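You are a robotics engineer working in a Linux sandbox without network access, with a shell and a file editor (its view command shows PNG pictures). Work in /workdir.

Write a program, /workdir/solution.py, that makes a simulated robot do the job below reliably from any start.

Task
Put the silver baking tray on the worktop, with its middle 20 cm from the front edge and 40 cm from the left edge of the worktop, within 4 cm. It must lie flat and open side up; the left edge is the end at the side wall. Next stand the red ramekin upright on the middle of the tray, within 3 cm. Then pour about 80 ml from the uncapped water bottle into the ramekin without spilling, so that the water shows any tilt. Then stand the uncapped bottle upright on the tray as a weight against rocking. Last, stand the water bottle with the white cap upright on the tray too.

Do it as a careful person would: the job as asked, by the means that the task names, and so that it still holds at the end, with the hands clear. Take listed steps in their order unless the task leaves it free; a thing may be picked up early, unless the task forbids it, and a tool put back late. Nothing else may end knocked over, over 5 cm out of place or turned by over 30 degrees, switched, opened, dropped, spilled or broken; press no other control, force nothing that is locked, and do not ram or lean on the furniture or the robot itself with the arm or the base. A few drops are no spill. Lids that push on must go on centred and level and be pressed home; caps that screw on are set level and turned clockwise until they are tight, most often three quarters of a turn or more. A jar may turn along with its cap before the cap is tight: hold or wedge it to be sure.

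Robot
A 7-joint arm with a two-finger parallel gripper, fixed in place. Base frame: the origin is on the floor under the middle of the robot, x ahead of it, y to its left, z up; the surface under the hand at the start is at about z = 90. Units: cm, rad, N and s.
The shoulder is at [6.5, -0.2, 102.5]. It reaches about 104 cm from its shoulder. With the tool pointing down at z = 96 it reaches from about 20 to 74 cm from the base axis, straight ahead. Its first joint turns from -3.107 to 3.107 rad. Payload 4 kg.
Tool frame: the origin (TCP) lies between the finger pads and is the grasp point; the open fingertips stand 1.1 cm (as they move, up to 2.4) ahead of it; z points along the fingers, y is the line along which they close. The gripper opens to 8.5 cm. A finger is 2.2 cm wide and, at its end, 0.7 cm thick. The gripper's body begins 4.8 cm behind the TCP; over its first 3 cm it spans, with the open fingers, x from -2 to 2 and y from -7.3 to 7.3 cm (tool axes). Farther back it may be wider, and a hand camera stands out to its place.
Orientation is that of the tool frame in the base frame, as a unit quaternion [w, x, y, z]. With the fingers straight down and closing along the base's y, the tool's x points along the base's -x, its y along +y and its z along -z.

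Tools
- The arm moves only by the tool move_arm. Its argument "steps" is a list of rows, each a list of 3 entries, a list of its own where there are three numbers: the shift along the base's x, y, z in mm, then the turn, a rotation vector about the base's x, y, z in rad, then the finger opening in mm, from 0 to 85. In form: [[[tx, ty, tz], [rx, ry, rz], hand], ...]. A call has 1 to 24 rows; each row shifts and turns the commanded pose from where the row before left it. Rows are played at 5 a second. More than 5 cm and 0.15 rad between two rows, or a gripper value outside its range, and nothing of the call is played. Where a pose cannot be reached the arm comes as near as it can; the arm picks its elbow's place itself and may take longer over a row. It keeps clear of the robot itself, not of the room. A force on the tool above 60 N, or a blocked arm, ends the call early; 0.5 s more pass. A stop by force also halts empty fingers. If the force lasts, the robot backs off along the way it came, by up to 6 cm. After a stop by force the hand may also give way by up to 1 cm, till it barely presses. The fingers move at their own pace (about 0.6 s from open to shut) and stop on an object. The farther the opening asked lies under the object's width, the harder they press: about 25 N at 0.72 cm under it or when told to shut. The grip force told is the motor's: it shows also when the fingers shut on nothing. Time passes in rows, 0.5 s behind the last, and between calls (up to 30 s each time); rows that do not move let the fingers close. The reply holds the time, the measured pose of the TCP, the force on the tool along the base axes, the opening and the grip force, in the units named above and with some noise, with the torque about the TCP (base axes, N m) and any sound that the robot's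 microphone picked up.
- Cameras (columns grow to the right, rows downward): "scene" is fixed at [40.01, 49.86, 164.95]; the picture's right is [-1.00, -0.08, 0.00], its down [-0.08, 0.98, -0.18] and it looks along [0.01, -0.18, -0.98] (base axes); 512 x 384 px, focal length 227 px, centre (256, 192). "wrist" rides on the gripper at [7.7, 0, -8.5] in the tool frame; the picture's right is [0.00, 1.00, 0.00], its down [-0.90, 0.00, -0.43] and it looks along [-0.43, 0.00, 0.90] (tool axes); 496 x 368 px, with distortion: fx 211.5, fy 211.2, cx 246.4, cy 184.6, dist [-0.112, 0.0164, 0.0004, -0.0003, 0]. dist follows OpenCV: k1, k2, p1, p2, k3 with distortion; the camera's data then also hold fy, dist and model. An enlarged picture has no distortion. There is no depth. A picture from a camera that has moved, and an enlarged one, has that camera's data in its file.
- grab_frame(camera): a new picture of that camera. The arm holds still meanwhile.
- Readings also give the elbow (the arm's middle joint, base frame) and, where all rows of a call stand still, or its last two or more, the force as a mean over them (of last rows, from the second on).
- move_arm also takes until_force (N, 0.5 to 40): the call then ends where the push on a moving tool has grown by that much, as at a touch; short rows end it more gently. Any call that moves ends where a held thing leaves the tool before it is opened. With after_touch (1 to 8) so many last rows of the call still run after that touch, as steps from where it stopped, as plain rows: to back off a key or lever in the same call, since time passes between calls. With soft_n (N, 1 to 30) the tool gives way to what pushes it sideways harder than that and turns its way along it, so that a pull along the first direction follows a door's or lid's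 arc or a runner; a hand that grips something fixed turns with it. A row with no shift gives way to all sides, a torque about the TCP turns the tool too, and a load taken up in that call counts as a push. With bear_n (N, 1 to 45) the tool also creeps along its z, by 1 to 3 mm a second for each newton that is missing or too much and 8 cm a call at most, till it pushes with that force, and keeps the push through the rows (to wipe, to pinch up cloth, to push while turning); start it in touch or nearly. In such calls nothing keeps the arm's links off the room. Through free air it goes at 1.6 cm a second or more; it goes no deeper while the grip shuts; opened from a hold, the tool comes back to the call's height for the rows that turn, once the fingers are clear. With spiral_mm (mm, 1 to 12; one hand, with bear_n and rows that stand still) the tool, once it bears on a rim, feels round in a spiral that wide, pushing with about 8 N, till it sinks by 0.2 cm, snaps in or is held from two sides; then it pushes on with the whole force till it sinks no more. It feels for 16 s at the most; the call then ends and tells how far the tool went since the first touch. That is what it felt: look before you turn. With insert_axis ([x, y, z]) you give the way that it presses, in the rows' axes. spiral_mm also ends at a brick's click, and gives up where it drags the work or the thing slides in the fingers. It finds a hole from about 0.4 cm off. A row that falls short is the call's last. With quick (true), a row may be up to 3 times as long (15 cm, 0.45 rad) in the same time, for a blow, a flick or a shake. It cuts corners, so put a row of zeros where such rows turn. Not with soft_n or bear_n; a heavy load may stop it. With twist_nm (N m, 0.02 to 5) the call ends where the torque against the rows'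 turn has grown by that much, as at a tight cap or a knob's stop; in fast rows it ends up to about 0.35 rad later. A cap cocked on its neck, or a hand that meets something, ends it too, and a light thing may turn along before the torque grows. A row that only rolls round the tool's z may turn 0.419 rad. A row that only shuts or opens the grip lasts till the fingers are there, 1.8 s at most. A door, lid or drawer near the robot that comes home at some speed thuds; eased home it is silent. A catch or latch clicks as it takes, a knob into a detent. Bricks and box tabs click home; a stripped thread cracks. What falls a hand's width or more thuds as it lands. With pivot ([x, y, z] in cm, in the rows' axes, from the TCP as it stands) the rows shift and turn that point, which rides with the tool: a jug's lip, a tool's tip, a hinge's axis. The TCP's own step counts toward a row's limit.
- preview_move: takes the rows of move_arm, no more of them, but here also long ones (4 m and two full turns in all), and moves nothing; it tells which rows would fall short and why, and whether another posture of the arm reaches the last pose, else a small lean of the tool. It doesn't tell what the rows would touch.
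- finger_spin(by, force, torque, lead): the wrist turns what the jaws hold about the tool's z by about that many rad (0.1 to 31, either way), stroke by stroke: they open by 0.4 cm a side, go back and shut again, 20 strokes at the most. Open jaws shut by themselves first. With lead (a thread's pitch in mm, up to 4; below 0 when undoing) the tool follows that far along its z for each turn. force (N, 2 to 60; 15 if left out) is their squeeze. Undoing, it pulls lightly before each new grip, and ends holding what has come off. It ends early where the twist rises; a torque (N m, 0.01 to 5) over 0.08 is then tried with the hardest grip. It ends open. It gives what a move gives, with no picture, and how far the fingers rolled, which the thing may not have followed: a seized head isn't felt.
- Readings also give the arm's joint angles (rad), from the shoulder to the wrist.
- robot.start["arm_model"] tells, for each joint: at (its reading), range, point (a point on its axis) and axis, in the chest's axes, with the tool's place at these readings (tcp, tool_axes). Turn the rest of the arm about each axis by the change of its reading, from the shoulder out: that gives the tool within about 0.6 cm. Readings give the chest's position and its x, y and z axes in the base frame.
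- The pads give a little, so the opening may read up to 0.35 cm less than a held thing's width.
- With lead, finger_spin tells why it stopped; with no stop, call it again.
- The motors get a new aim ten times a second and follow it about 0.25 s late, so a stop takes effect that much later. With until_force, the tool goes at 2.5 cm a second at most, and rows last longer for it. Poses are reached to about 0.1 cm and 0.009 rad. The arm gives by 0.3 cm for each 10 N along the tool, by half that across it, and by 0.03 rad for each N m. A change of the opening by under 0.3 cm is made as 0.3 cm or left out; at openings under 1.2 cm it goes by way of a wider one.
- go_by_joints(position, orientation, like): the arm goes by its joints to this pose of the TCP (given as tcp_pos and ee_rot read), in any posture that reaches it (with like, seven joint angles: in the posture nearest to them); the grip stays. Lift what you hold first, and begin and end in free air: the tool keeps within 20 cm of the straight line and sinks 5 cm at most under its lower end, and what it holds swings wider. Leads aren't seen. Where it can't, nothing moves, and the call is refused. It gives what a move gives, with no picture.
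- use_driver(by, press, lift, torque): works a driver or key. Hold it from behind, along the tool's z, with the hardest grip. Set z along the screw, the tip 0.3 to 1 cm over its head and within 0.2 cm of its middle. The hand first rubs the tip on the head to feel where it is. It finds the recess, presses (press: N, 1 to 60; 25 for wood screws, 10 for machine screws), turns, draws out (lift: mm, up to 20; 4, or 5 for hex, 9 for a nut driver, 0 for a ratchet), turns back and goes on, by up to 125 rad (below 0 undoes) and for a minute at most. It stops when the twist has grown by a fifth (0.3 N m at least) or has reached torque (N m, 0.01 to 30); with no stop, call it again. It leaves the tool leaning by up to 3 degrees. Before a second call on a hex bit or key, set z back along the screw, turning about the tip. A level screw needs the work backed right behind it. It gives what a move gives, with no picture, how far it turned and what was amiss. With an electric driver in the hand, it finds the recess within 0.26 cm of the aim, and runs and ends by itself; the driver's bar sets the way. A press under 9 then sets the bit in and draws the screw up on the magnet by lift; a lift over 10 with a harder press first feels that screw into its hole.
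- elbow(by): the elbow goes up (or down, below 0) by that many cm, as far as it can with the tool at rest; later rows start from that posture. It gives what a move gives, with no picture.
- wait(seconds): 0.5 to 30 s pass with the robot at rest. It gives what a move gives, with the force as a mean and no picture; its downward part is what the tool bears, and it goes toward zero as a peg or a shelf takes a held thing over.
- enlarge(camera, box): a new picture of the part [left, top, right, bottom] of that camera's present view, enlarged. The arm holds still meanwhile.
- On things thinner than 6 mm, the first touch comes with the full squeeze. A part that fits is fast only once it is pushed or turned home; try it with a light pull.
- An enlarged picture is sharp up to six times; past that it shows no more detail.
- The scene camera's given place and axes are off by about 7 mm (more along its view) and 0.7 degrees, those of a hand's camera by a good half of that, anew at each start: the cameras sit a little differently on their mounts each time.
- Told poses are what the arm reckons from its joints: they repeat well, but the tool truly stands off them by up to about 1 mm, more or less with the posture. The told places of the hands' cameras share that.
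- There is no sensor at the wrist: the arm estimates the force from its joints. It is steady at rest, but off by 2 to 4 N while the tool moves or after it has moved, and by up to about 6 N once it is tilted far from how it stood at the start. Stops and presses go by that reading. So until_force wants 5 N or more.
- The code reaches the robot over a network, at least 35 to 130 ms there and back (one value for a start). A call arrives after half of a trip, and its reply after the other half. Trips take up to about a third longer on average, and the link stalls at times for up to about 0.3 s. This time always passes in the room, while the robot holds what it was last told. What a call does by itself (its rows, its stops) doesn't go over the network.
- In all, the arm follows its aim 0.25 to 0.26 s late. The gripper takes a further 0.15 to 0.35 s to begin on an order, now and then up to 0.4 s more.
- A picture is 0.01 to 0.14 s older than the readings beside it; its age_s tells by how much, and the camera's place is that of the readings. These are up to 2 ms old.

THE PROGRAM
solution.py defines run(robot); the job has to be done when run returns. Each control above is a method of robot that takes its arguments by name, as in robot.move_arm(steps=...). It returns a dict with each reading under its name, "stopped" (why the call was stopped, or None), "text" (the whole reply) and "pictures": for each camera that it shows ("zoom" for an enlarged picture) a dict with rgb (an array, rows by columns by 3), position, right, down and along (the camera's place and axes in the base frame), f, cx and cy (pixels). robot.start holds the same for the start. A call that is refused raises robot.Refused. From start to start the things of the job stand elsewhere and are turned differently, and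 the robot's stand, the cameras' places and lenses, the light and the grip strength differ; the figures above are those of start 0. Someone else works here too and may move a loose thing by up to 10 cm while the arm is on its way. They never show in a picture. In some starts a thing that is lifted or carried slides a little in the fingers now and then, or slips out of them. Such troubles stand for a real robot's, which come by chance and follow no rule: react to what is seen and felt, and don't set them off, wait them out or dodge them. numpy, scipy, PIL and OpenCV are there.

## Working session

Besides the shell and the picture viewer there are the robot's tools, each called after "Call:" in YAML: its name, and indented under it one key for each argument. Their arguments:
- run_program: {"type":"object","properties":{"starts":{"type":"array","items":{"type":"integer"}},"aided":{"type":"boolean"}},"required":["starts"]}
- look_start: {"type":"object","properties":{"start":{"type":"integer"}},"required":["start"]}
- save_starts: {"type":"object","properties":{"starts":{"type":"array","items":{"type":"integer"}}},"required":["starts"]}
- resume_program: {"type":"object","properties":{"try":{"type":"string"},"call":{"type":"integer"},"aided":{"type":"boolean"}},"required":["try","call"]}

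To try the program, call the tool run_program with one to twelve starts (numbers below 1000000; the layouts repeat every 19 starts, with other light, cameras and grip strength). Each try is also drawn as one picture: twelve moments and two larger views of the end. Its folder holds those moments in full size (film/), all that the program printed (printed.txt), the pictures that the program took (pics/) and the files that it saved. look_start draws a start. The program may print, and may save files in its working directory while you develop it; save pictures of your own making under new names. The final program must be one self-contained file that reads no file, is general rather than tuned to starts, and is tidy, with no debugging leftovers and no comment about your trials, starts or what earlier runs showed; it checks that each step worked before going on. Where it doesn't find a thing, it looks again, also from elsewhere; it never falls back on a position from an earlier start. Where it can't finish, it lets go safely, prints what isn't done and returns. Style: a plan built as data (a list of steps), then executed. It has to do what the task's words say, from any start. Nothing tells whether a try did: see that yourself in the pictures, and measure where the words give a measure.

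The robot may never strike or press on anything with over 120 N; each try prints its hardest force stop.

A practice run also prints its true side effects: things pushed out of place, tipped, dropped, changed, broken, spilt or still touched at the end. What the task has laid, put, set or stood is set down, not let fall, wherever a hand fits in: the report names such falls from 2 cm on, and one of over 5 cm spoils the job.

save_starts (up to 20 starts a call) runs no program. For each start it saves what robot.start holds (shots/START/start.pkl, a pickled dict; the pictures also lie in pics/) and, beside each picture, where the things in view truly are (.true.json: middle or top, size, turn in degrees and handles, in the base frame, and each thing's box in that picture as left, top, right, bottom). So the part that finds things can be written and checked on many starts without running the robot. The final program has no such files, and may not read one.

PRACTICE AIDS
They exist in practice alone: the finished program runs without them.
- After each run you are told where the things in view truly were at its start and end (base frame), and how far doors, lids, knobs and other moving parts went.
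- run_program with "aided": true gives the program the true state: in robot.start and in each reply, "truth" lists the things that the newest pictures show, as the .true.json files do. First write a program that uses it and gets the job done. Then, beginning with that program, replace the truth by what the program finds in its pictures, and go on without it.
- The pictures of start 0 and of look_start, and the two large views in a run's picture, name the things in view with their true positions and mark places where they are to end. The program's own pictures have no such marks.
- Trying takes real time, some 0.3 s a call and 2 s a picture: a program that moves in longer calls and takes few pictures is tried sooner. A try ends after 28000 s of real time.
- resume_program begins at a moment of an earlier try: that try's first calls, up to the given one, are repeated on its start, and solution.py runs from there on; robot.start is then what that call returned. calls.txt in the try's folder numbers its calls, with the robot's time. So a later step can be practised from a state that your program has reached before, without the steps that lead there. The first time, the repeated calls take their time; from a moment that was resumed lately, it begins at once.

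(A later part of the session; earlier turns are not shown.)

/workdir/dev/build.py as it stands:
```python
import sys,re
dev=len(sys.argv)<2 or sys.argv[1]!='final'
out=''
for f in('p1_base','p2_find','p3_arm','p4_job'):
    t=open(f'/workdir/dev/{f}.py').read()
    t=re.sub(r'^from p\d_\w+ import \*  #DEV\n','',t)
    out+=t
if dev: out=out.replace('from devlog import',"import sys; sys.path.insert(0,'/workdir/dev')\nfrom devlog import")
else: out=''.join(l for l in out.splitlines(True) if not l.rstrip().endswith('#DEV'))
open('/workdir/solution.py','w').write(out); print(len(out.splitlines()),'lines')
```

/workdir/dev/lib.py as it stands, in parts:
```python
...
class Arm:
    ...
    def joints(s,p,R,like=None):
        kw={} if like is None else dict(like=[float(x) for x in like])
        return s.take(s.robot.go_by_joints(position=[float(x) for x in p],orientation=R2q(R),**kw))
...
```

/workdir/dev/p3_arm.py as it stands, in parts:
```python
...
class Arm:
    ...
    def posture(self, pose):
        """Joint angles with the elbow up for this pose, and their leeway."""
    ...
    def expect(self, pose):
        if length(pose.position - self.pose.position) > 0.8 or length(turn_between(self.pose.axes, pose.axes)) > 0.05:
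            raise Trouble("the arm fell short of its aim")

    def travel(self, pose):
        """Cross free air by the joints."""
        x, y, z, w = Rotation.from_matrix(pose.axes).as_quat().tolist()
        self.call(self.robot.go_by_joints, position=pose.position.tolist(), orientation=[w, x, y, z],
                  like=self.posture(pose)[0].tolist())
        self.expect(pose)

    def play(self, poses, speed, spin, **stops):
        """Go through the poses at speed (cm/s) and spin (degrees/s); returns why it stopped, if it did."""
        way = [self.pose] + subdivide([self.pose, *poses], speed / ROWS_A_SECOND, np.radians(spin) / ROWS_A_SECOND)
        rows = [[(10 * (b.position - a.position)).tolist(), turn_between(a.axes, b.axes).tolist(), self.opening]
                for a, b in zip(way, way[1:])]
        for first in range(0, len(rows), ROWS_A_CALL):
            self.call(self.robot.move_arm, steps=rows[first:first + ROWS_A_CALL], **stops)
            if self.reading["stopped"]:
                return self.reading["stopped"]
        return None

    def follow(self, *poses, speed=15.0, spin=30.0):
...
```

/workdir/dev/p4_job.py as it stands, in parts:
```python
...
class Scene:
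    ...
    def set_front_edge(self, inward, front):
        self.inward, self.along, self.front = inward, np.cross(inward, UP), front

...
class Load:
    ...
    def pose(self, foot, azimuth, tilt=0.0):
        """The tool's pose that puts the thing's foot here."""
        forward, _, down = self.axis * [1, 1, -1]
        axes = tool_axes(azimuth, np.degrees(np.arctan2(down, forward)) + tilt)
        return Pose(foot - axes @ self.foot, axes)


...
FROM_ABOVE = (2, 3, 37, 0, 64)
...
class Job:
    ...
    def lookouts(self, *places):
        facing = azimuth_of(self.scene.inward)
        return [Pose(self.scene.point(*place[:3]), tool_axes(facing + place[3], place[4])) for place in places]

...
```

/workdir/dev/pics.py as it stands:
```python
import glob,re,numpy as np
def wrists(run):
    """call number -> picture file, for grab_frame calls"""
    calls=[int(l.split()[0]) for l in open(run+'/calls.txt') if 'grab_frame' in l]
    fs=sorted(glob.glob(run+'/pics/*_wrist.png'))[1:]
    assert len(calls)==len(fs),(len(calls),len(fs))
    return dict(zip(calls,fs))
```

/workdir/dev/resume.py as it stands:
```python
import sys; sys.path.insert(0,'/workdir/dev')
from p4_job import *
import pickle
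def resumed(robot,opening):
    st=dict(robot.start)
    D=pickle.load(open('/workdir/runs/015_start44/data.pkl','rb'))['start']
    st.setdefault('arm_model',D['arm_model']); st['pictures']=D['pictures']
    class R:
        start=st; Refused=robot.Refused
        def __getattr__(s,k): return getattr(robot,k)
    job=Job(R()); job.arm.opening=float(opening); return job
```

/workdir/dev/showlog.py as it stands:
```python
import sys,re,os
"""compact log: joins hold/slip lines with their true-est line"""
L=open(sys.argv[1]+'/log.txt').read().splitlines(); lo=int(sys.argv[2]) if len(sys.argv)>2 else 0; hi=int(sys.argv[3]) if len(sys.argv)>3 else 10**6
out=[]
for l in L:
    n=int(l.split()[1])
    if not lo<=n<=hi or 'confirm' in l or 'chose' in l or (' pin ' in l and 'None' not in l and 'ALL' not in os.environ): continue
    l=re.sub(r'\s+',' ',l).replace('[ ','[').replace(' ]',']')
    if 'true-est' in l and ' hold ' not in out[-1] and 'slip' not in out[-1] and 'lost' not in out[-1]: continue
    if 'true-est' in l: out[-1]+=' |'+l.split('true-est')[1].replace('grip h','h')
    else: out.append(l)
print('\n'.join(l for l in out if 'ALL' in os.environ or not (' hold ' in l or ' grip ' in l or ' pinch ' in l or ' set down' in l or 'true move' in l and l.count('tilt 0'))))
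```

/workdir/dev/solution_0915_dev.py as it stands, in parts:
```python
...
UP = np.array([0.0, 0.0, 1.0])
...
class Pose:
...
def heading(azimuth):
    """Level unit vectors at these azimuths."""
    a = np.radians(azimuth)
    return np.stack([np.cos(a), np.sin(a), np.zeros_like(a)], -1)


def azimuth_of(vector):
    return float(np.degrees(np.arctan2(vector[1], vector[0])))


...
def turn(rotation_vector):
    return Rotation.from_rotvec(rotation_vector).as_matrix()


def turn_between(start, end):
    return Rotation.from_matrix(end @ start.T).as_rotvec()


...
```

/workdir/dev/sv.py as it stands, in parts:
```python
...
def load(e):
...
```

Call:
run_program:
  starts: [200,202,204,205]
  aided: true

```text
start 200: the program ran to its end; ended at 398 s after 248 calls; force stops 0; side effects: none; picture: runs/043_start200/film.png
truly, at the start (base frame, cm): baking tray middle [54.4, 43.7, 90.9], turned -44.0 degrees; worktop end top [31.8, 50.2, 90.0], turned -45.0 degrees; ramekin middle [41.9, 17.4, 92.3], turned -130.0 degrees; baking sheet top [54.4, 43.7, 90.4], turned -44.0 degrees; water bottle middle [53.0, 10.1, 99.6], turned 41.0 degrees; water bottle middle [62.9, 4.2, 99.6], turned -154.0 degrees; bottle cap middle [62.9, 4.2, 108.9], turned -154.0 degrees
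truly, at the end (base frame, cm): baking tray middle [27.7, 46.1, 90.9], turned -45.0 degrees; worktop end top [31.8, 50.2, 90.0], turned -45.0 degrees; ramekin middle [27.7, 45.8, 92.7], turned -131.0 degrees; baking sheet top [27.7, 46.1, 90.4], turned -45.0 degrees; water bottle middle [40.1, 41.9, 100.0], turned 74.0 degrees; water bottle middle [31.8, 33.1, 100.0], turned -106.0 degrees; bottle cap middle [31.8, 33.1, 109.3], turned -106.0 degrees; dial middle [-0.7, 60.1, 94.8], turned to 0.0 degrees (shut 0.0, open 355.0)
truly, parts that move: dial turns from 0 (shut) to 355 (open) degrees: 0 at the start, 0 to 0 on the way, 0 at the end; top tool unit drawer slides from 0 (shut) to 475 (open) mm: 0 at the start, 0 to 0 on the way, 0 at the end; spray bottle trigger turns from 0 (shut) to 20 (open) degrees: -0 at the start, -0 to -0 on the way, -0 at the end; microwave timer dial turns from 0 (shut) to 300 (open) degrees: 0 at the start, 0 to 0 on the way, 0 at the end; microwave power dial turns from 0 (shut) to 180 (open) degrees: 180 at the start, 180 to 180 on the way, 180 at the end
staged uncapped bottle [array([31.3 , 24.03, 90.  ])]
Could not yet put the tray in its place: there is no room to slide the tray
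poured: tilt 80.6 gives 84, waterline 79, bottle 81
The ramekin holds about 81 ml

start 202: the program ran to its end; ended at 331 s after 214 calls; force stops 0; side effects: none; picture: runs/043_start202/film.png
truly, at the start (base frame, cm): baking tray middle [49.8, 48.9, 90.9], turned 136.0 degrees; worktop end top [28.3, 53.8, 90.0], turned -45.0 degrees; ramekin middle [40.4, 22.1, 92.3], turned -133.0 degrees; baking sheet top [49.8, 48.9, 90.4], turned 136.0 degrees; water bottle middle [46.9, 11.4, 99.6], turned -117.0 degrees; water bottle middle [58.8, 9.3, 99.6], turned -175.0 degrees; bottle cap middle [58.8, 9.3, 108.9], turned -175.0 degrees; bottle cap middle [62.2, -5.6, 90.7], turned -45.0 degrees
truly, at the end (base frame, cm): baking tray middle [24.0, 49.4, 90.9], turned 135.0 degrees; worktop end top [28.3, 53.8, 90.0], turned -45.0 degrees; ramekin middle [24.1, 48.9, 92.7], turned -132.0 degrees; baking sheet top [24.0, 49.4, 90.4], turned 135.0 degrees; water bottle middle [36.4, 45.0, 100.0], turned -86.0 degrees; water bottle middle [28.4, 36.3, 100.0], turned -126.0 degrees; bottle cap middle [28.4, 36.3, 109.3], turned -126.0 degrees; dial middle [-4.3, 63.6, 94.8], turned to 0.0 degrees (shut 0.0, open 355.0)
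truly, parts that move: dial turns from 0 (shut) to 355 (open) degrees: 0 at the start, 0 to 0 on the way, 0 at the end; top tool unit drawer slides from 0 (shut) to 475 (open) mm: 0 at the start, 0 to 0 on the way, 0 at the end; microwave timer dial turns from 0 (shut) to 300 (open) degrees: 0 at the start, 0 to 0 on the way, 0 at the end
staged capped bottle [array([25.79, 29.54, 90.  ])]
Could not yet stage: there is no room to set down the capped bottle
! slip 0.59 [-4.08  0.24 -0.15]
Could not yet set the uncapped bottle aside: the uncapped bottle slid in the fingers as it was lifted
! slip 0.79 [-0.43 -0.08  0.75]
poured: tilt 80.3 gives 79, waterline 77, bottle 81
The ramekin holds about 79 ml

start 204: the program ran to its end; ended at 334 s after 209 calls; force stops 0; side effects: none; picture: runs/043_start204/film.png
truly, at the start (base frame, cm): baking tray middle [50.2, 50.2, 90.9], turned -45.0 degrees; worktop end top [31.8, 57.3, 90.0], turned -45.0 degrees; ramekin middle [38.9, 23.8, 92.3], turned 14.0 degrees; baking sheet top [50.2, 50.2, 90.4], turned -45.0 degrees; water bottle middle [46.8, 16.0, 99.6], turned 126.0 degrees; water bottle middle [61.8, 21.1, 99.6], turned -45.0 degrees; dial middle [-0.7, 67.2, 94.8], turned to 0.0 degrees (shut 0.0, open 355.0)
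truly, at the end (base frame, cm): baking tray middle [27.6, 53.3, 90.9], turned -45.0 degrees; worktop end top [31.8, 57.3, 90.0], turned -45.0 degrees; ramekin middle [27.6, 53.0, 92.7], turned 19.0 degrees; baking sheet top [27.6, 53.3, 90.4], turned -45.0 degrees; water bottle middle [39.9, 49.2, 100.0], turned 152.0 degrees; water bottle middle [31.8, 40.2, 100.0], turned -11.0 degrees; bottle cap middle [31.8, 40.2, 109.3], turned -11.0 degrees; dial middle [-0.7, 67.2, 94.8], turned to 0.0 degrees (shut 0.0, open 355.0)
truly, parts that move: dial turns from 0 (shut) to 355 (open) degrees: 0 at the start, 0 to 0 on the way, 0 at the end; top tool unit drawer slides from 0 (shut) to 475 (open) mm: 0 at the start, 0 to 0 on the way, 0 at the end; microwave timer dial turns from 0 (shut) to 300 (open) degrees: 0 at the start, 0 to 0 on the way, 0 at the end
staged ramekin [array([32.51, 28.48, 90.  ])]
Could not yet put the tray in its place: there is no room to slide the tray
poured: tilt 81.2 gives 93, waterline 86, bottle 84
The ramekin holds about 86 ml

start 205: the program ran to its end; ended at 342 s after 215 calls; force stops 0; side effects: none; picture: runs/043_start205/film.png
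truly, at the start (base frame, cm): baking tray middle [44.5, 50.1, 90.9], turned -45.0 degrees; worktop end top [28.3, 53.8, 90.0], turned -45.0 degrees; ramekin middle [34.1, 20.9, 92.3], turned 173.0 degrees; baking sheet top [44.5, 50.1, 90.4], turned -45.0 degrees; water bottle middle [47.4, 7.7, 99.6], turned 60.0 degrees; water bottle middle [62.6, 8.6, 99.6], turned 97.0 degrees; bottle cap middle [62.6, 8.6, 108.9], turned 97.0 degrees; bottle cap middle [62.2, -5.6, 90.7], turned -45.0 degrees
truly, at the end (base frame, cm): baking tray middle [24.0, 49.8, 90.9], turned -45.0 degrees; worktop end top [28.3, 53.8, 90.0], turned -45.0 degrees; ramekin middle [24.5, 49.1, 92.7], turned -174.0 degrees; baking sheet top [24.0, 49.8, 90.4], turned -45.0 degrees; water bottle middle [36.7, 45.5, 100.0], turned 93.0 degrees; water bottle middle [28.4, 36.9, 100.0], turned 147.0 degrees; bottle cap middle [28.4, 36.9, 109.3], turned 147.0 degrees; dial middle [-4.3, 63.6, 94.8], turned to 0.0 degrees (shut 0.0, open 355.0)
truly, parts that move: dial turns from 0 (shut) to 355 (open) degrees: 0 at the start, 0 to 0 on the way, 0 at the end; top tool unit drawer slides from 0 (shut) to 475 (open) mm: 0 at the start, 0 to 0 on the way, 0 at the end; microwave timer dial turns from 0 (shut) to 300 (open) degrees: 0 at the start, 0 to 0 on the way, 0 at the end; microwave power dial turns from 0 (shut) to 180 (open) degrees: 180 at the start, 180 to 180 on the way, 180 at the end
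staged ramekin [array([28.48, 30.04, 90.  ])]
Could not yet put the tray in its place: there is no room to slide the tray
Skipped a view: the robot refused a move: it found no way there; nothing moved
Skipped a view: the robot refused a move: it found no way there; nothing moved
poured: tilt 80.6 gives 83, waterline 85, bottle 82
The ramekin holds about 83 ml
```

```bash
cd /workdir && python3 dev/build.py && python3 dev/showlog.py runs/043_start205 | cut -c1-160 | grep -v " aim "; grep -n -i "refus" runs/043_start205/calls.txt runs/041_start205/calls.txt; grep -l "Skipped" runs/0[34]*/printed.txt; python3 dev/showlog.py runs/041_start205 | tail -8 | cut -c1-160
```

```text
1544 lines
 22 7 worktop [-18.17 64. 90.] 44.96706339852139 (137, np.float64(0.0903880460438451), array([0.32, -0.54, -0.67, -0.23, 0.15, 0.2]))
 35 11 survey 2 tray [44.76 49.81] -45.2 [34.41 20.84] [47.82 7.75] [62.9 8.55] [0.67 0.65] 0.34
 35 11 stage
 76 32 survey 2 tray [44.82 49.83] -45.1 [28.74 29.67] [47.83 7.72] [62.98 8.52] [0.67 0.67] 0.31
 76 32 put the tray in its place
 82 34 trouble: there is no room to slide the tray
 82 34 set the ramekin aside
 121 55 survey 2 tray [44.77 49.84] -45.1 [37.84 23.3] [47.81 7.77] [62.95 8.52] [0.69 0.66] 0.34
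 121 55 put the tray in its place
 156 69 survey 2 tray [24.34 49.49] -44.9 [37.86 23.29] [47.87 7.83] [63.01 8.75] [0.71 0.71] 0.31
 156 69 stand the ramekin on the middle of the tray
 194 90 survey 2 tray [24.32 49.55] -45.0 [24.84 49.37] [47.82 7.83] [63. 8.74] [0.7 0.7] 0.23
 194 90 pour 80 ml into the ramekin
 226 124 level 14.62 400 ml 385/9
 229 126 ramekin [-0.24 0.18 0.] 0.66
 249 158 level 11.62 318 ml 161/41
 249 158 poured: tilt 80.6 gives 83, waterline 85, bottle 82
 249 158 stand the uncapped bottle on the tray
 276 170 survey 2 tray [24.23 49.67] -45.0 [24.86 48.99] [37.15 46.21] [62.97 8.55] [0.7 0.67] 0.34
 276 170 stand the capped bottle on the tray
 333 210 survey 2 tray [24.26 49.71] -45.1 [24.86 49.04] [37.11 46.2] [28.72 38.31] [0.67 0.66] 0.34
runs/032_start2/printed.txt
runs/032_start6/printed.txt
runs/032_start71/printed.txt
runs/032_start8/printed.txt
runs/032_start88/printed.txt
runs/034_start1001/printed.txt
runs/039_start208/printed.txt
runs/040_start60/printed.txt
runs/041_start205/printed.txt
runs/043_start205/printed.txt
 146 64 stand the ramekin on the middle of the tray
 161 74 trouble: the ramekin is no longer where it was
 181 81 survey 2 tray [24.41 49.56] -45.5 [34.71 26.24] [47.79 7.72] [62.9 8.5] [0.68 0.67] 0.34
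 181 81 stand the ramekin on the middle of the tray
 195 91 trouble: the ramekin is no longer where it was
 215 98 survey 2 tray [24.41 49.57] -45.5 [34.94 26.24] [47.77 7.7] [62.87 8.51] [0.67 0.66] 0.36
 215 98 stand the ramekin on the middle of the tray
 254 119 survey 2 tray [24.47 49.49] -45.5 [24.56 50.36] [47.83 7.83] [62.87 8.71] [0.71 0.71] 0.23
```

```bash
cd /workdir && for r in 034_start1001 039_start208 040_start60 043_start205; do echo == $r; cat runs/$r/printed.txt | cut -c1-120; python3 - <<EOF
import sys,json,glob; sys.path.insert(0,'/workdir/dev')
from pics import wrists
import numpy as np
W=wrists('/workdir/runs/$r')
for l in open('/workdir/runs/$r/log.txt'):
    w=l.split()
    if w[2]=='survey':
        ks=sorted(k for k in W if k<=int(w[1]))[-3:]
        print(w[1],w[3],[np.round(json.load(open(W[k].replace('.png','.json')))['position']).astype(int).tolist() for k in ks])
EOF
done; sed -n 150,175p runs/043_start205/calls.txt | paste - - - -
```

```text
== 034_start1001
Skipped a view: the arm found no way there (it found no way there; nothing moved)
poured: tilt 80.3 gives 83, waterline 78, bottle 82
11 2 [[18, 39, 133], [28, 26, 138], [33, -17, 129]]
25 2 [[22, 47, 126], [33, -17, 129], [50, -12, 129]]
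46 2 [[25, 28, 102], [28, 26, 138], [33, -17, 129]]
151 2 [[35, 42, 113], [28, 25, 138], [33, -17, 129]]
191 2 [[29, 34, 113], [28, 26, 138], [33, -17, 129]]
== 039_start208
Skipped a view: the arm found no way there (it found no way there; nothing moved)
! slip 0.48 [-3.79  1.22 11.59]
! lost 0.43
! lost 0.43
Could not yet pour 80 ml into the ramekin: the uncapped bottle is not where it should be in the fingers
poured: tilt 81.0 gives 82, waterline 82, bottle 84
! slip 0.69 [-0.56  0.31  2.16]
11 2 [[19, 40, 133], [29, 26, 138], [33, -17, 129]]
26 2 [[32, 43, 125], [29, 26, 138], [33, -17, 129]]
47 2 [[26, 22, 102], [33, -17, 129], [50, -12, 129]]
85 2 [[48, 14, 119], [29, 26, 138], [33, -17, 129]]
166 2 [[39, 40, 113], [29, 26, 138], [33, -17, 129]]
208 2 [[31, 32, 113], [29, 26, 138], [33, -17, 129]]
== 040_start60
Could not yet stand the ramekin on the middle of the tray: the ramekin is no longer where it was
Skipped a view: the robot refused a move: it found no way there; nothing moved
poured: tilt 79.8 gives 64, waterline 84, bottle 84
11 2 [[19, 39, 133], [29, 26, 138], [33, -17, 129]]
26 2 [[33, 44, 125], [29, 26, 138], [33, -17, 129]]
39 2 [[28, 21, 107], [29, 26, 138], [33, -17, 129]]
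60 2 [[32, 25, 103], [33, -17, 129], [50, -12, 129]]
133 2 [[37, 39, 113], [29, 26, 138], [33, -17, 129]]
169 2 [[32, 31, 113], [29, 26, 138], [33, -17, 129]]
== 043_start205
staged ramekin [array([28.48, 30.04, 90.  ])]
Could not yet put the tray in its place: there is no room to slide the tray
Skipped a view: the robot refused a move: it found no way there; nothing moved
Skipped a view: the robot refused a move: it found no way there; nothing moved
poured: tilt 80.6 gives 83, waterline 85, bottle 82
The ramekin holds about 83 ml
11 2 [[18, 39, 133], [29, 26, 138], [33, -17, 129]]
32 2 [[26, 24, 102], [29, 26, 138], [33, -17, 129]]
55 2 [[20, 32, 102], [29, 26, 138], [33, -17, 129]]
69 2 [[30, 46, 126], [33, -17, 129], [50, -12, 129]]
90 2 [[29, 26, 103], [33, -17, 129], [50, -12, 129]]
170 2 [[38, 39, 113], [29, 26, 138], [33, -17, 129]]
210 2 [[32, 32, 113], [29, 26, 138], [33, -17, 129]]
150 238.6 s enlarge	151 239.5 s move_arm	152 239.6 s grab_frame	153 239.7 s enlarge
154 241.7 s move_arm	155 243.2 s wait	156 246.6 s move_arm	157 248.7 s wait
158 248.7 s grab_frame	159 250.3 s move_arm	160 250.3 s grab_frame	161 251.7 s move_arm
162 251.8 s grab_frame	163 256.1 s move_arm	164 258.1 s move_arm	165 259.6 s move_arm
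166 262.0 s move_arm	167 268.3 s go_by_joints	168 268.4 s grab_frame	169 275.9 s go_by_joints
170 275.9 s grab_frame	171 279.0 s go_by_joints	172 279.0 s grab_frame	173 281.2 s move_arm
174 281.2 s grab_frame	175 282.4 s move_arm		
```

```bash
cd /workdir && python3 - <<'EOF'
def rep(old,new):
    global s
    assert s.count(old)==1,old; s=s.replace(old,new)
p='/workdir/dev/p3_arm.py'; s=open(p).read()
rep('''    def travel(self, pose):
        """Cross free air by the joints."""
        x, y, z, w''','''    def go_by_joints(self, pose):
        x, y, z, w''')
rep('''        self.expect(pose)

    def play(''','''        self.expect(pose)

    def travel(self, pose):
        """Cross free air; where the robot finds no way, swing out wider."""
        try:
            self.go_by_joints(pose)
        except Trouble:
            LOG('! swings wider', self.pose.position, pose.position)  #DEV
            middle, twist = (self.pose.position + pose.position) / 2, turn_between(self.pose.axes, pose.axes)
            self.go_by_joints(Pose(middle + 8 * heading(azimuth_of(middle)) + UP * 2, turn(twist / 2) @ self.pose.axes))
            self.go_by_joints(pose)

    def play(''')
open(p,'w').write(s)
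EOF
sed -n 60,70p runs/043_start205/calls.txt; sed -n 83,90p runs/043_start205/calls.txt
cat > solution.py <<'EOF'
import sys; sys.path.insert(0,'/workdir/dev')
from resume import *
def run(robot):
    job=resumed(robot,85); sc=job.scene
    sc.set_front_edge(heading(44.967),np.array([-18.17,64,0])@heading(44.967))
    print(job.arm.pose.position, job.arm.reading['joint angles'])
    p=job.lookouts(FROM_ABOVE)[0]; print(p.position, job.arm.posture(p))
    job.arm.travel(p); print(job.arm.pose.position, job.arm.reading['joint angles'])
EOF
```

```text
60 133.2 s move_arm
61 135.3 s move_arm
62 140.7 s move_arm
63 142.6 s move_arm
64 144.6 s move_arm
65 146.3 s move_arm
66 153.1 s go_by_joints
67 153.2 s grab_frame
68 155.6 s go_by_joints
69 155.6 s grab_frame
70 160.5 s go_by_joints
83 179.2 s move_arm
84 181.2 s move_arm
85 183.1 s move_arm
86 184.7 s move_arm
87 191.3 s go_by_joints
88 191.4 s grab_frame
89 193.8 s go_by_joints
90 193.9 s grab_frame
```

Call:
resume_program:
  try: "043_start205"
  call: 65

```text
start 205: the program ran to its end; ended at 151 s after 3 calls; force stops 0; side effects: none; picture: runs/044_start205/film.png
truly, at the start (base frame, cm): baking tray middle [44.5, 50.1, 90.9], turned -45.0 degrees; worktop end top [28.3, 53.8, 90.0], turned -45.0 degrees; ramekin middle [34.1, 20.9, 92.3], turned 173.0 degrees; baking sheet top [44.5, 50.1, 90.4], turned -45.0 degrees; water bottle middle [47.4, 7.7, 99.6], turned 60.0 degrees; water bottle middle [62.6, 8.6, 99.6], turned 97.0 degrees; bottle cap middle [62.6, 8.6, 108.9], turned 97.0 degrees; bottle cap middle [62.2, -5.6, 90.7], turned -45.0 degrees
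truly, at the end (base frame, cm): baking tray middle [24.0, 49.8, 90.9], turned -45.0 degrees; worktop end top [28.3, 53.8, 90.0], turned -45.0 degrees; ramekin middle [37.6, 23.3, 92.3], turned -177.0 degrees; baking sheet top [24.0, 49.8, 90.4], turned -45.0 degrees; water bottle middle [47.4, 7.7, 99.6], turned 60.0 degrees; water bottle middle [62.6, 8.6, 99.6], turned 97.0 degrees; bottle cap middle [62.6, 8.6, 108.9], turned 97.0 degrees
truly, parts that move: dial turns from 0 (shut) to 355 (open) degrees: 0 at the start, 0 to 0 on the way, 0 at the end; right tin cupboard door turns from 0 (shut) to 85 (open) degrees: 0 at the start, 0 to 0 on the way, 0 at the end
[ 17.79  37.88 116.96] [1.21, 0.213, -0.072, 1.222, 0.01, 1.716, 1.08]
[ 26.44  23.58 127.  ] (array([ 0.91, -0.27,  0.01,  1.46,  0.06,  1.51, -0.11]), np.float64(0.308441075669751))
! swings wider [ 17.79  37.88 116.96] [ 26.44  23.58 127.  ]
[ 26.44  23.52 126.98] [0.93, -0.279, 0.019, 1.464, 0.058, 1.503, -0.117]
```

```bash
cd /workdir && python3 dev/build.py && cp solution.py dev/solution_1030_dev.py && ls runs/043_start205
```

```text
1553 lines
calls.txt
film
film.png
held.pkl
log.txt
pics
printed.txt
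solution.py
```

Call:
run_program:
  starts: [219,220,221,222,223,224,225,226,227,228,229,230]

```text
start 219: the program ran to its end; ended at 260 s after 167 calls; force stops 0; side effects: none; picture: runs/045_start219/film.png
truly, at the start (base frame, cm): baking tray middle [54.4, 43.7, 90.9], turned -44.0 degrees; worktop end top [31.8, 50.2, 90.0], turned -45.0 degrees; ramekin middle [41.9, 17.4, 92.3], turned -130.0 degrees; baking sheet top [54.4, 43.7, 90.4], turned -44.0 degrees; water bottle middle [53.0, 10.1, 99.6], turned 41.0 degrees; water bottle middle [62.9, 4.2, 99.6], turned -154.0 degrees; bottle cap middle [62.9, 4.2, 108.9], turned -154.0 degrees
truly, at the end (base frame, cm): baking tray middle [27.7, 45.9, 90.9], turned -45.0 degrees; worktop end top [31.8, 50.2, 90.0], turned -45.0 degrees; ramekin middle [27.8, 45.7, 92.7], turned -129.0 degrees; baking sheet top [27.7, 45.9, 90.4], turned -45.0 degrees; water bottle middle [40.1, 41.3, 100.0], turned 76.0 degrees; water bottle middle [31.9, 32.8, 100.0], turned -104.0 degrees; bottle cap middle [31.9, 32.8, 109.3], turned -104.0 degrees; dial middle [-0.7, 60.1, 94.8], turned to 0.0 degrees (shut 0.0, open 355.0)
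truly, parts that move: dial turns from 0 (shut) to 355 (open) degrees: 0 at the start, 0 to 0 on the way, 0 at the end; top tool unit drawer slides from 0 (shut) to 475 (open) mm: 0 at the start, 0 to 0 on the way, 0 at the end; microwave timer dial turns from 0 (shut) to 300 (open) degrees: 0 at the start, 0 to 0 on the way, 0 at the end
poured: tilt 80.7 gives 84, waterline 82, bottle 82
The ramekin holds about 82 ml

start 220: the program ran to its end; ended at 256 s after 171 calls; force stops 0; side effects: none; picture: runs/045_start220/film.png
truly, at the start (base frame, cm): baking tray middle [50.2, 43.2, 90.9], turned -45.0 degrees; worktop end top [31.8, 50.2, 90.0], turned -45.0 degrees; ramekin middle [38.0, 19.9, 92.3], turned 146.0 degrees; baking sheet top [50.2, 43.2, 90.4], turned -45.0 degrees; water bottle middle [46.0, 9.5, 99.6], turned 20.0 degrees; water bottle middle [59.9, 4.5, 99.6], turned 62.0 degrees; bottle cap middle [59.9, 4.5, 108.9], turned 62.0 degrees; bottle cap middle [65.8, -9.2, 90.7], turned -45.0 degrees
truly, at the end (base frame, cm): baking tray middle [27.6, 46.0, 90.9], turned -45.0 degrees; worktop end top [31.8, 50.2, 90.0], turned -45.0 degrees; ramekin middle [27.9, 45.3, 92.7], turned 149.0 degrees; baking sheet top [27.6, 46.0, 90.4], turned -45.0 degrees; water bottle middle [40.0, 41.7, 100.0], turned 47.0 degrees; water bottle middle [31.8, 33.0, 100.0], turned 110.0 degrees; bottle cap middle [31.8, 33.0, 109.3], turned 110.0 degrees; dial middle [-0.7, 60.1, 94.8], turned to 0.0 degrees (shut 0.0, open 355.0)
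truly, parts that move: dial turns from 0 (shut) to 355 (open) degrees: 0 at the start, 0 to 0 on the way, 0 at the end; top tool unit drawer slides from 0 (shut) to 475 (open) mm: 0 at the start, 0 to 0 on the way, 0 at the end; microwave timer dial turns from 0 (shut) to 300 (open) degrees: 0 at the start, 0 to 0 on the way, 0 at the end; second tool unit drawer slides from 0 (shut) to 475 (open) mm: 0 at the start, 0 to 0 on the way, 0 at the end
! swings wider [ 24.97  42.39 116.97] [ 26.24  23.43 127.  ]
poured: tilt 80.9 gives 88, waterline 86, bottle 86
The ramekin holds about 86 ml

start 221: the program ran to its end; ended at 247 s after 165 calls; force stops 0; side effects: none; picture: runs/045_start221/film.png
truly, at the start (base frame, cm): baking tray middle [49.8, 48.9, 90.9], turned 136.0 degrees; worktop end top [28.3, 53.8, 90.0], turned -45.0 degrees; ramekin middle [40.4, 22.1, 92.3], turned -133.0 degrees; baking sheet top [49.8, 48.9, 90.4], turned 136.0 degrees; water bottle middle [46.9, 11.4, 99.6], turned -117.0 degrees; water bottle middle [58.8, 9.3, 99.6], turned -175.0 degrees; bottle cap middle [58.8, 9.3, 108.9], turned -175.0 degrees
truly, at the end (base frame, cm): baking tray middle [24.3, 49.2, 90.9], turned 135.0 degrees; worktop end top [28.3, 53.8, 90.0], turned -45.0 degrees; ramekin middle [24.8, 48.9, 92.7], turned -126.0 degrees; baking sheet top [24.3, 49.2, 90.4], turned 135.0 degrees; water bottle middle [36.7, 44.6, 100.0], turned -84.0 degrees; water bottle middle [28.7, 35.8, 100.0], turned -123.0 degrees; bottle cap middle [28.7, 35.8, 109.3], turned -123.0 degrees; dial middle [-4.3, 63.6, 94.8], turned to 0.0 degrees (shut 0.0, open 355.0)
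truly, parts that move: dial turns from 0 (shut) to 355 (open) degrees: 0 at the start, 0 to 0 on the way, 0 at the end; top tool unit drawer slides from 0 (shut) to 475 (open) mm: 0 at the start, 0 to 0 on the way, 0 at the end
poured: tilt 81.2 gives 91, waterline 72, bottle 81
The ramekin holds about 81 ml

start 222: the program ran to its end; ended at 256 s after 166 calls; force stops 0; side effects: none; picture: runs/045_start222/film.png
truly, at the start (base frame, cm): baking tray middle [36.7, 51.4, 90.9], turned -46.0 degrees; worktop end top [24.7, 57.3, 90.0], turned -45.0 degrees; ramekin middle [33.2, 26.2, 92.3], turned -45.0 degrees; baking sheet top [36.7, 51.4, 90.4], turned -46.0 degrees; water bottle middle [46.5, 20.2, 99.6], turned 101.0 degrees; water bottle middle [60.9, 12.7, 99.6], turned -123.0 degrees; dial middle [-7.8, 67.2, 94.8], turned to 0.0 degrees (shut 0.0, open 355.0); kitchen timer middle [-7.8, 67.2, 91.7], turned -30.0 degrees
truly, at the end (base frame, cm): baking tray middle [20.8, 52.6, 90.9], turned -45.0 degrees; ramekin middle [20.9, 52.2, 92.7], turned -46.0 degrees; baking sheet top [20.8, 52.6, 90.4], turned -45.0 degrees; water bottle middle [33.5, 48.2, 100.0], turned 126.0 degrees; water bottle middle [25.2, 39.5, 100.0], turned -71.0 degrees; bottle cap middle [25.2, 39.5, 109.3], turned -71.0 degrees; dial middle [-7.8, 67.2, 94.8], turned to 0.0 degrees (shut 0.0, open 355.0)
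truly, parts that move: dial turns from 0 (shut) to 355 (open) degrees: 0 at the start, 0 to 0 on the way, 0 at the end; right tin cupboard door turns from 0 (shut) to 85 (open) degrees: 0 at the start, 0 to 0 on the way, 0 at the end; top tool unit drawer slides from 0 (shut) to 475 (open) mm: 0 at the start, 0 to 0 on the way, 0 at the end; microwave timer dial turns from 0 (shut) to 300 (open) degrees: 0 at the start, 0 to 0 on the way, 0 at the end; second tool unit drawer slides from 0 (shut) to 475 (open) mm: 0 at the start, 0 to 0 on the way, 0 at the end
poured: tilt 81.0 gives 88, waterline 84, bottle 82
The ramekin holds about 84 ml

start 223: the program ran to its end; ended at 260 s after 167 calls; force stops 0; side effects: none; picture: runs/045_start223/film.png
truly, at the start (base frame, cm): baking tray middle [50.2, 50.2, 90.9], turned -45.0 degrees; worktop end top [31.8, 57.3, 90.0], turned -45.0 degrees; ramekin middle [38.9, 23.8, 92.3], turned 14.0 degrees; baking sheet top [50.2, 50.2, 90.4], turned -45.0 degrees; water bottle middle [46.8, 16.0, 99.6], turned 126.0 degrees; water bottle middle [61.8, 21.1, 99.6], turned -45.0 degrees; bottle cap middle [61.8, 21.1, 108.9], turned -45.0 degrees; bottle cap middle [65.8, -2.1, 90.7], turned -45.0 degrees
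truly, at the end (base frame, cm): baking tray middle [27.7, 52.9, 90.9], turned -45.0 degrees; worktop end top [31.8, 57.3, 90.0], turned -45.0 degrees; ramekin middle [27.6, 52.5, 92.7], turned 17.0 degrees; baking sheet top [27.7, 52.9, 90.4], turned -45.0 degrees; water bottle middle [40.1, 48.8, 100.0], turned 151.0 degrees; water bottle middle [32.1, 39.8, 100.0], turned -12.0 degrees; bottle cap middle [32.1, 39.8, 109.3], turned -12.0 degrees; dial middle [-0.7, 67.2, 94.8], turned to 0.0 degrees (shut 0.0, open 355.0)
truly, parts that move: dial turns from 0 (shut) to 355 (open) degrees: 0 at the start, 0 to 0 on the way, 0 at the end; top tool unit drawer slides from 0 (shut) to 475 (open) mm: 0 at the start, 0 to 0 on the way, 0 at the end; microwave timer dial turns from 0 (shut) to 300 (open) degrees: 0 at the start, 0 to 0 on the way, 0 at the end
poured: tilt 81.1 gives 90, waterline 76, bottle 84
The ramekin holds about 84 ml

start 224: the program ran to its end; ended at 266 s after 170 calls; force stops 0; side effects: none; picture: runs/045_start224/film.png
truly, at the start (base frame, cm): baking tray middle [44.5, 50.1, 90.9], turned -45.0 degrees; worktop end top [28.3, 53.8, 90.0], turned -45.0 degrees; ramekin middle [34.1, 20.9, 92.3], turned 173.0 degrees; baking sheet top [44.5, 50.1, 90.4], turned -45.0 degrees; water bottle middle [47.4, 7.7, 99.6], turned 60.0 degrees; water bottle middle [62.6, 8.6, 99.6], turned 97.0 degrees; bottle cap middle [62.6, 8.6, 108.9], turned 97.0 degrees
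truly, at the end (base frame, cm): baking tray middle [25.3, 48.3, 90.9], turned -45.0 degrees; worktop end top [28.3, 53.8, 90.0], turned -45.0 degrees; ramekin middle [25.1, 48.0, 92.7], turned 176.0 degrees; baking sheet top [25.3, 48.3, 90.4], turned -45.0 degrees; water bottle middle [37.5, 44.2, 100.0], turned 94.0 degrees; water bottle middle [29.5, 35.5, 100.0], turned 146.0 degrees; bottle cap middle [29.5, 35.5, 109.3], turned 146.0 degrees; dial middle [-4.3, 63.6, 94.8], turned to 0.0 degrees (shut 0.0, open 355.0)
truly, parts that move: dial turns from 0 (shut) to 355 (open) degrees: 0 at the start, 0 to 0 on the way, 0 at the end; top tool unit drawer slides from 0 (shut) to 475 (open) mm: 0 at the start, 0 to 0 on the way, 0 at the end; microwave timer dial turns from 0 (shut) to 300 (open) degrees: 0 at the start, 0 to 0 on the way, 0 at the end
poured: tilt 80.6 gives 82, waterline 80, bottle 80
The ramekin holds about 80 ml

start 225: the program ran to its end; ended at 260 s after 170 calls; force stops 0; side effects: none; picture: runs/045_start225/film.png
truly, at the start (base frame, cm): baking tray middle [43.1, 43.1, 90.9], turned -45.0 degrees; worktop end top [24.7, 50.2, 90.0], turned -45.0 degrees; ramekin middle [28.7, 14.7, 92.3], turned -132.0 degrees; baking sheet top [43.1, 43.1, 90.4], turned -45.0 degrees; water bottle middle [46.9, 4.7, 99.6], turned 145.0 degrees; water bottle middle [55.6, -0.9, 99.6], turned -146.0 degrees; bottle cap middle [55.6, -0.9, 108.9], turned -146.0 degrees
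truly, at the end (base frame, cm): baking tray middle [20.6, 46.0, 90.9], turned -45.0 degrees; ramekin middle [20.5, 45.8, 92.7], turned -131.0 degrees; baking sheet top [20.6, 46.0, 90.4], turned -45.0 degrees; water bottle middle [33.0, 41.6, 100.0], turned 175.0 degrees; water bottle middle [24.8, 32.8, 100.0], turned -86.0 degrees; bottle cap middle [24.8, 32.8, 109.3], turned -86.0 degrees; dial middle [-7.8, 60.1, 94.8], turned to 0.0 degrees (shut 0.0, open 355.0)
truly, parts that move: dial turns from 0 (shut) to 355 (open) degrees: 0 at the start, 0 to 0 on the way, 0 at the end; right tin cupboard door turns from 0 (shut) to 85 (open) degrees: 0 at the start, 0 to 0 on the way, 0 at the end; top tool unit drawer slides from 0 (shut) to 475 (open) mm: 0 at the start, 0 to 0 on the way, 0 at the end; second tool unit drawer slides from 0 (shut) to 475 (open) mm: 0 at the start, 0 to 0 on the way, 0 at the end
! slip 0.66 [-0.36 -0.11  3.2 ]
poured: tilt 80.7 gives 85, waterline 83, bottle 79
The ramekin holds about 83 ml

start 226: the program ran to its end; ended at 297 s after 171 calls; force stops 0; side effects: none; picture: runs/045_start226/film.png
truly, at the start (base frame, cm): baking tray middle [50.2, 43.1, 90.9], turned -45.0 degrees; worktop end top [31.8, 50.2, 90.0], turned -45.0 degrees; ramekin middle [42.0, 18.2, 92.3], turned -150.0 degrees; baking sheet top [50.2, 43.1, 90.4], turned -45.0 degrees; water bottle middle [46.0, 4.7, 99.6], turned -112.0 degrees; water bottle middle [59.1, 14.1, 99.6], turned 10.0 degrees; bottle cap middle [59.1, 14.1, 108.9], turned 10.0 degrees; bottle cap middle [65.8, -9.2, 90.7], turned -45.0 degrees
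truly, at the end (base frame, cm): baking tray middle [27.7, 45.9, 90.9], turned -45.0 degrees; worktop end top [31.8, 50.2, 90.0], turned -45.0 degrees; ramekin middle [27.4, 45.6, 92.7], turned -152.0 degrees; baking sheet top [27.7, 45.9, 90.4], turned -45.0 degrees; water bottle middle [39.9, 41.8, 100.0], turned -81.0 degrees; water bottle middle [31.8, 32.8, 100.0], turned 50.0 degrees; bottle cap middle [31.8, 32.8, 109.3], turned 50.0 degrees; dial middle [-0.7, 60.1, 94.8], turned to 0.0 degrees (shut 0.0, open 355.0)
truly, parts that move: dial turns from 0 (shut) to 355 (open) degrees: 0 at the start, 0 to 0 on the way, 0 at the end; top tool unit drawer slides from 0 (shut) to 475 (open) mm: 0 at the start, 0 to 0 on the way, 0 at the end; microwave timer dial turns from 0 (shut) to 300 (open) degrees: 0 at the start, 0 to 0 on the way, 0 at the end
! slip 0.71 [-0.59  0.32  2.01]
! slip 0.57 [-0.8   0.79  7.5 ]
poured: tilt 79.6 gives 69, waterline 76, bottle 69
The ramekin holds about 69 ml
poured: tilt 80.5 gives 83, waterline 83, bottle 80
The ramekin holds about 83 ml

start 227: the program ran to its end; ended at 255 s after 171 calls; force stops 0; side effects: none; picture: runs/045_start227/film.png
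truly, at the start (base frame, cm): baking tray middle [46.7, 46.7, 90.9], turned -45.0 degrees; worktop end top [28.3, 53.8, 90.0], turned -45.0 degrees; ramekin middle [34.2, 19.8, 92.3], turned 101.0 degrees; baking sheet top [46.7, 46.7, 90.4], turned -45.0 degrees; water bottle middle [48.6, 17.3, 99.6], turned -23.0 degrees; water bottle middle [64.1, 5.0, 99.6], turned -134.0 degrees; dial middle [-4.3, 63.6, 94.8], turned to 0.0 degrees (shut 0.0, open 355.0); kitchen timer middle [-4.3, 63.6, 91.7], turned -30.0 degrees
truly, at the end (base frame, cm): baking tray middle [24.1, 49.5, 90.9], turned -45.0 degrees; worktop end top [28.3, 53.8, 90.0], turned -45.0 degrees; ramekin middle [24.3, 49.0, 92.7], turned 100.0 degrees; baking sheet top [24.1, 49.5, 90.4], turned -45.0 degrees; water bottle middle [36.4, 45.2, 100.0], turned 1.0 degrees; water bottle middle [28.3, 36.4, 100.0], turned -80.0 degrees; bottle cap middle [28.3, 36.4, 109.3], turned -80.0 degrees; dial middle [-4.3, 63.6, 94.8], turned to 0.0 degrees (shut 0.0, open 355.0)
truly, parts that move: dial turns from 0 (shut) to 355 (open) degrees: 0 at the start, 0 to 0 on the way, 0 at the end; spray bottle trigger turns from 0 (shut) to 20 (open) degrees: -0 at the start, -0 to -0 on the way, -0 at the end; microwave timer dial turns from 0 (shut) to 300 (open) degrees: 0 at the start, 0 to 0 on the way, 0 at the end; top tool unit drawer slides from 0 (shut) to 475 (open) mm: 0 at the start, 0 to 0 on the way, 0 at the end
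! swings wider [ 17.74  37.38 116.99] [ 26.21  23.47 127.  ]
poured: tilt 80.8 gives 88, waterline 76, bottle 78
The ramekin holds about 78 ml

start 228: the program ran to its end; ended at 277 s after 172 calls; force stops 0; side effects: none; picture: runs/045_start228/film.png
truly, at the start (base frame, cm): baking tray middle [46.6, 53.8, 90.9], turned -45.0 degrees; worktop end top [28.3, 60.8, 90.0], turned -45.0 degrees; ramekin middle [39.4, 33.2, 92.3], turned -135.0 degrees; baking sheet top [46.6, 53.8, 90.4], turned -45.0 degrees; water bottle middle [49.5, 9.5, 99.6], turned 172.0 degrees; water bottle middle [64.8, 12.0, 99.6], turned 117.0 degrees
truly, at the end (base frame, cm): baking tray middle [23.8, 56.5, 90.9], turned -45.0 degrees; worktop end top [28.3, 60.8, 90.0], turned -45.0 degrees; ramekin middle [23.8, 56.1, 92.7], turned -128.0 degrees; baking sheet top [23.8, 56.5, 90.4], turned -45.0 degrees; water bottle middle [36.2, 52.1, 100.0], turned -150.0 degrees; water bottle middle [28.1, 43.4, 100.0], turned 165.0 degrees; bottle cap middle [28.1, 43.4, 109.3], turned 165.0 degrees; dial middle [-4.3, 70.7, 94.8], turned to 0.0 degrees (shut 0.0, open 355.0)
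truly, parts that move: dial turns from 0 (shut) to 355 (open) degrees: 0 at the start, 0 to 0 on the way, 0 at the end; top tool unit drawer slides from 0 (shut) to 475 (open) mm: 0 at the start, 0 to 0 on the way, 0 at the end; microwave timer dial turns from 0 (shut) to 300 (open) degrees: 0 at the start, 0 to 0 on the way, 0 at the end
poured: tilt 80.5 gives 82, waterline 86, bottle 85
The ramekin holds about 85 ml

start 229: the program ran to its end; ended at 282 s after 177 calls; force stops 0; side effects: none; picture: runs/045_start229/film.png
truly, at the start (base frame, cm): baking tray middle [49.7, 46.2, 90.9], turned 135.0 degrees; worktop end top [28.3, 53.8, 90.0], turned -45.0 degrees; ramekin middle [36.3, 18.1, 92.3], turned -132.0 degrees; baking sheet top [49.7, 46.2, 90.4], turned 135.0 degrees; water bottle middle [47.6, 12.3, 99.6], turned 137.0 degrees; water bottle middle [60.4, 7.4, 99.6], turned 64.0 degrees; dial middle [-4.3, 63.6, 94.8], turned to 0.0 degrees (shut 0.0, open 355.0); kitchen timer middle [-4.3, 63.6, 91.7], turned -30.0 degrees
truly, at the end (base frame, cm): baking tray middle [23.9, 49.7, 90.9], turned 135.0 degrees; worktop end top [28.3, 53.8, 90.0], turned -45.0 degrees; ramekin middle [23.7, 49.6, 92.7], turned -129.0 degrees; baking sheet top [23.9, 49.7, 90.4], turned 135.0 degrees; water bottle middle [36.2, 45.7, 100.0], turned 166.0 degrees; water bottle middle [28.1, 36.9, 100.0], turned 117.0 degrees; bottle cap middle [28.1, 36.9, 109.3], turned 117.0 degrees; dial middle [-4.3, 63.6, 94.8], turned to 0.0 degrees (shut 0.0, open 355.0); kitchen timer middle [-4.3, 63.6, 91.7], turned -30.0 degrees
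truly, parts that move: dial turns from 0 (shut) to 355 (open) degrees: 0 at the start, 0 to 0 on the way, 0 at the end; spray bottle trigger turns from 0 (shut) to 20 (open) degrees: -0 at the start, -0 to -0 on the way, -0 at the end; top tool unit drawer slides from 0 (shut) to 475 (open) mm: 0 at the start, 0 to 0 on the way, 0 at the end; microwave timer dial turns from 0 (shut) to 300 (open) degrees: 0 at the start, 0 to 0 on the way, 0 at the end; microwave power dial turns from 0 (shut) to 180 (open) degrees: 180 at the start, 180 to 180 on the way, 180 at the end
Could not yet stand the ramekin on the middle of the tray: the ramekin is no longer where it was
poured: tilt 80.7 gives 86, waterline 81, bottle 83
The ramekin holds about 83 ml

start 230: the program ran to its end; ended at 278 s after 166 calls; force stops 0; side effects: none; picture: runs/045_start230/film.png
truly, at the start (base frame, cm): baking tray middle [43.1, 43.2, 90.9], turned -45.0 degrees; worktop end top [24.7, 50.2, 90.0], turned -45.0 degrees; ramekin middle [39.3, 16.7, 92.3], turned 148.0 degrees; baking sheet top [43.1, 43.2, 90.4], turned -45.0 degrees; water bottle middle [43.2, 4.3, 99.6], turned -115.0 degrees; water bottle middle [56.2, 5.7, 99.6], turned 23.0 degrees; bottle cap middle [56.2, 5.7, 108.9], turned 23.0 degrees; bottle cap middle [58.7, -9.2, 90.7], turned -45.0 degrees
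truly, at the end (base frame, cm): baking tray middle [20.4, 46.1, 90.9], turned -45.0 degrees; worktop end top [24.7, 50.2, 90.0], turned -45.0 degrees; ramekin middle [20.3, 45.8, 92.7], turned 147.0 degrees; baking sheet top [20.4, 46.1, 90.4], turned -45.0 degrees; water bottle middle [32.7, 41.9, 100.0], turned -76.0 degrees; water bottle middle [24.6, 33.1, 100.0], turned 77.0 degrees; bottle cap middle [24.6, 33.1, 109.3], turned 77.0 degrees; dial middle [-7.8, 60.1, 94.8], turned to 0.0 degrees (shut 0.0, open 355.0); kitchen timer middle [-7.8, 60.1, 91.7], turned -30.0 degrees
truly, parts that move: dial turns from 0 (shut) to 355 (open) degrees: 0 at the start, 0 to 0 on the way, 0 at the end; spray bottle trigger turns from 0 (shut) to 20 (open) degrees: -0 at the start, -0 to -0 on the way, -0 at the end; top tool unit drawer slides from 0 (shut) to 475 (open) mm: 0 at the start, 0 to 0 on the way, 0 at the end; microwave timer dial turns from 0 (shut) to 300 (open) degrees: 0 at the start, 0 to 0 on the way, 0 at the end; microwave power dial turns from 0 (shut) to 180 (open) degrees: 180 at the start, 180 to 180 on the way, 180 at the end
! slip 0.74 [-0.4   0.39  4.72]
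poured: tilt 79.4 gives 65, waterline 80, bottle 79
The ramekin holds about 79 ml
```

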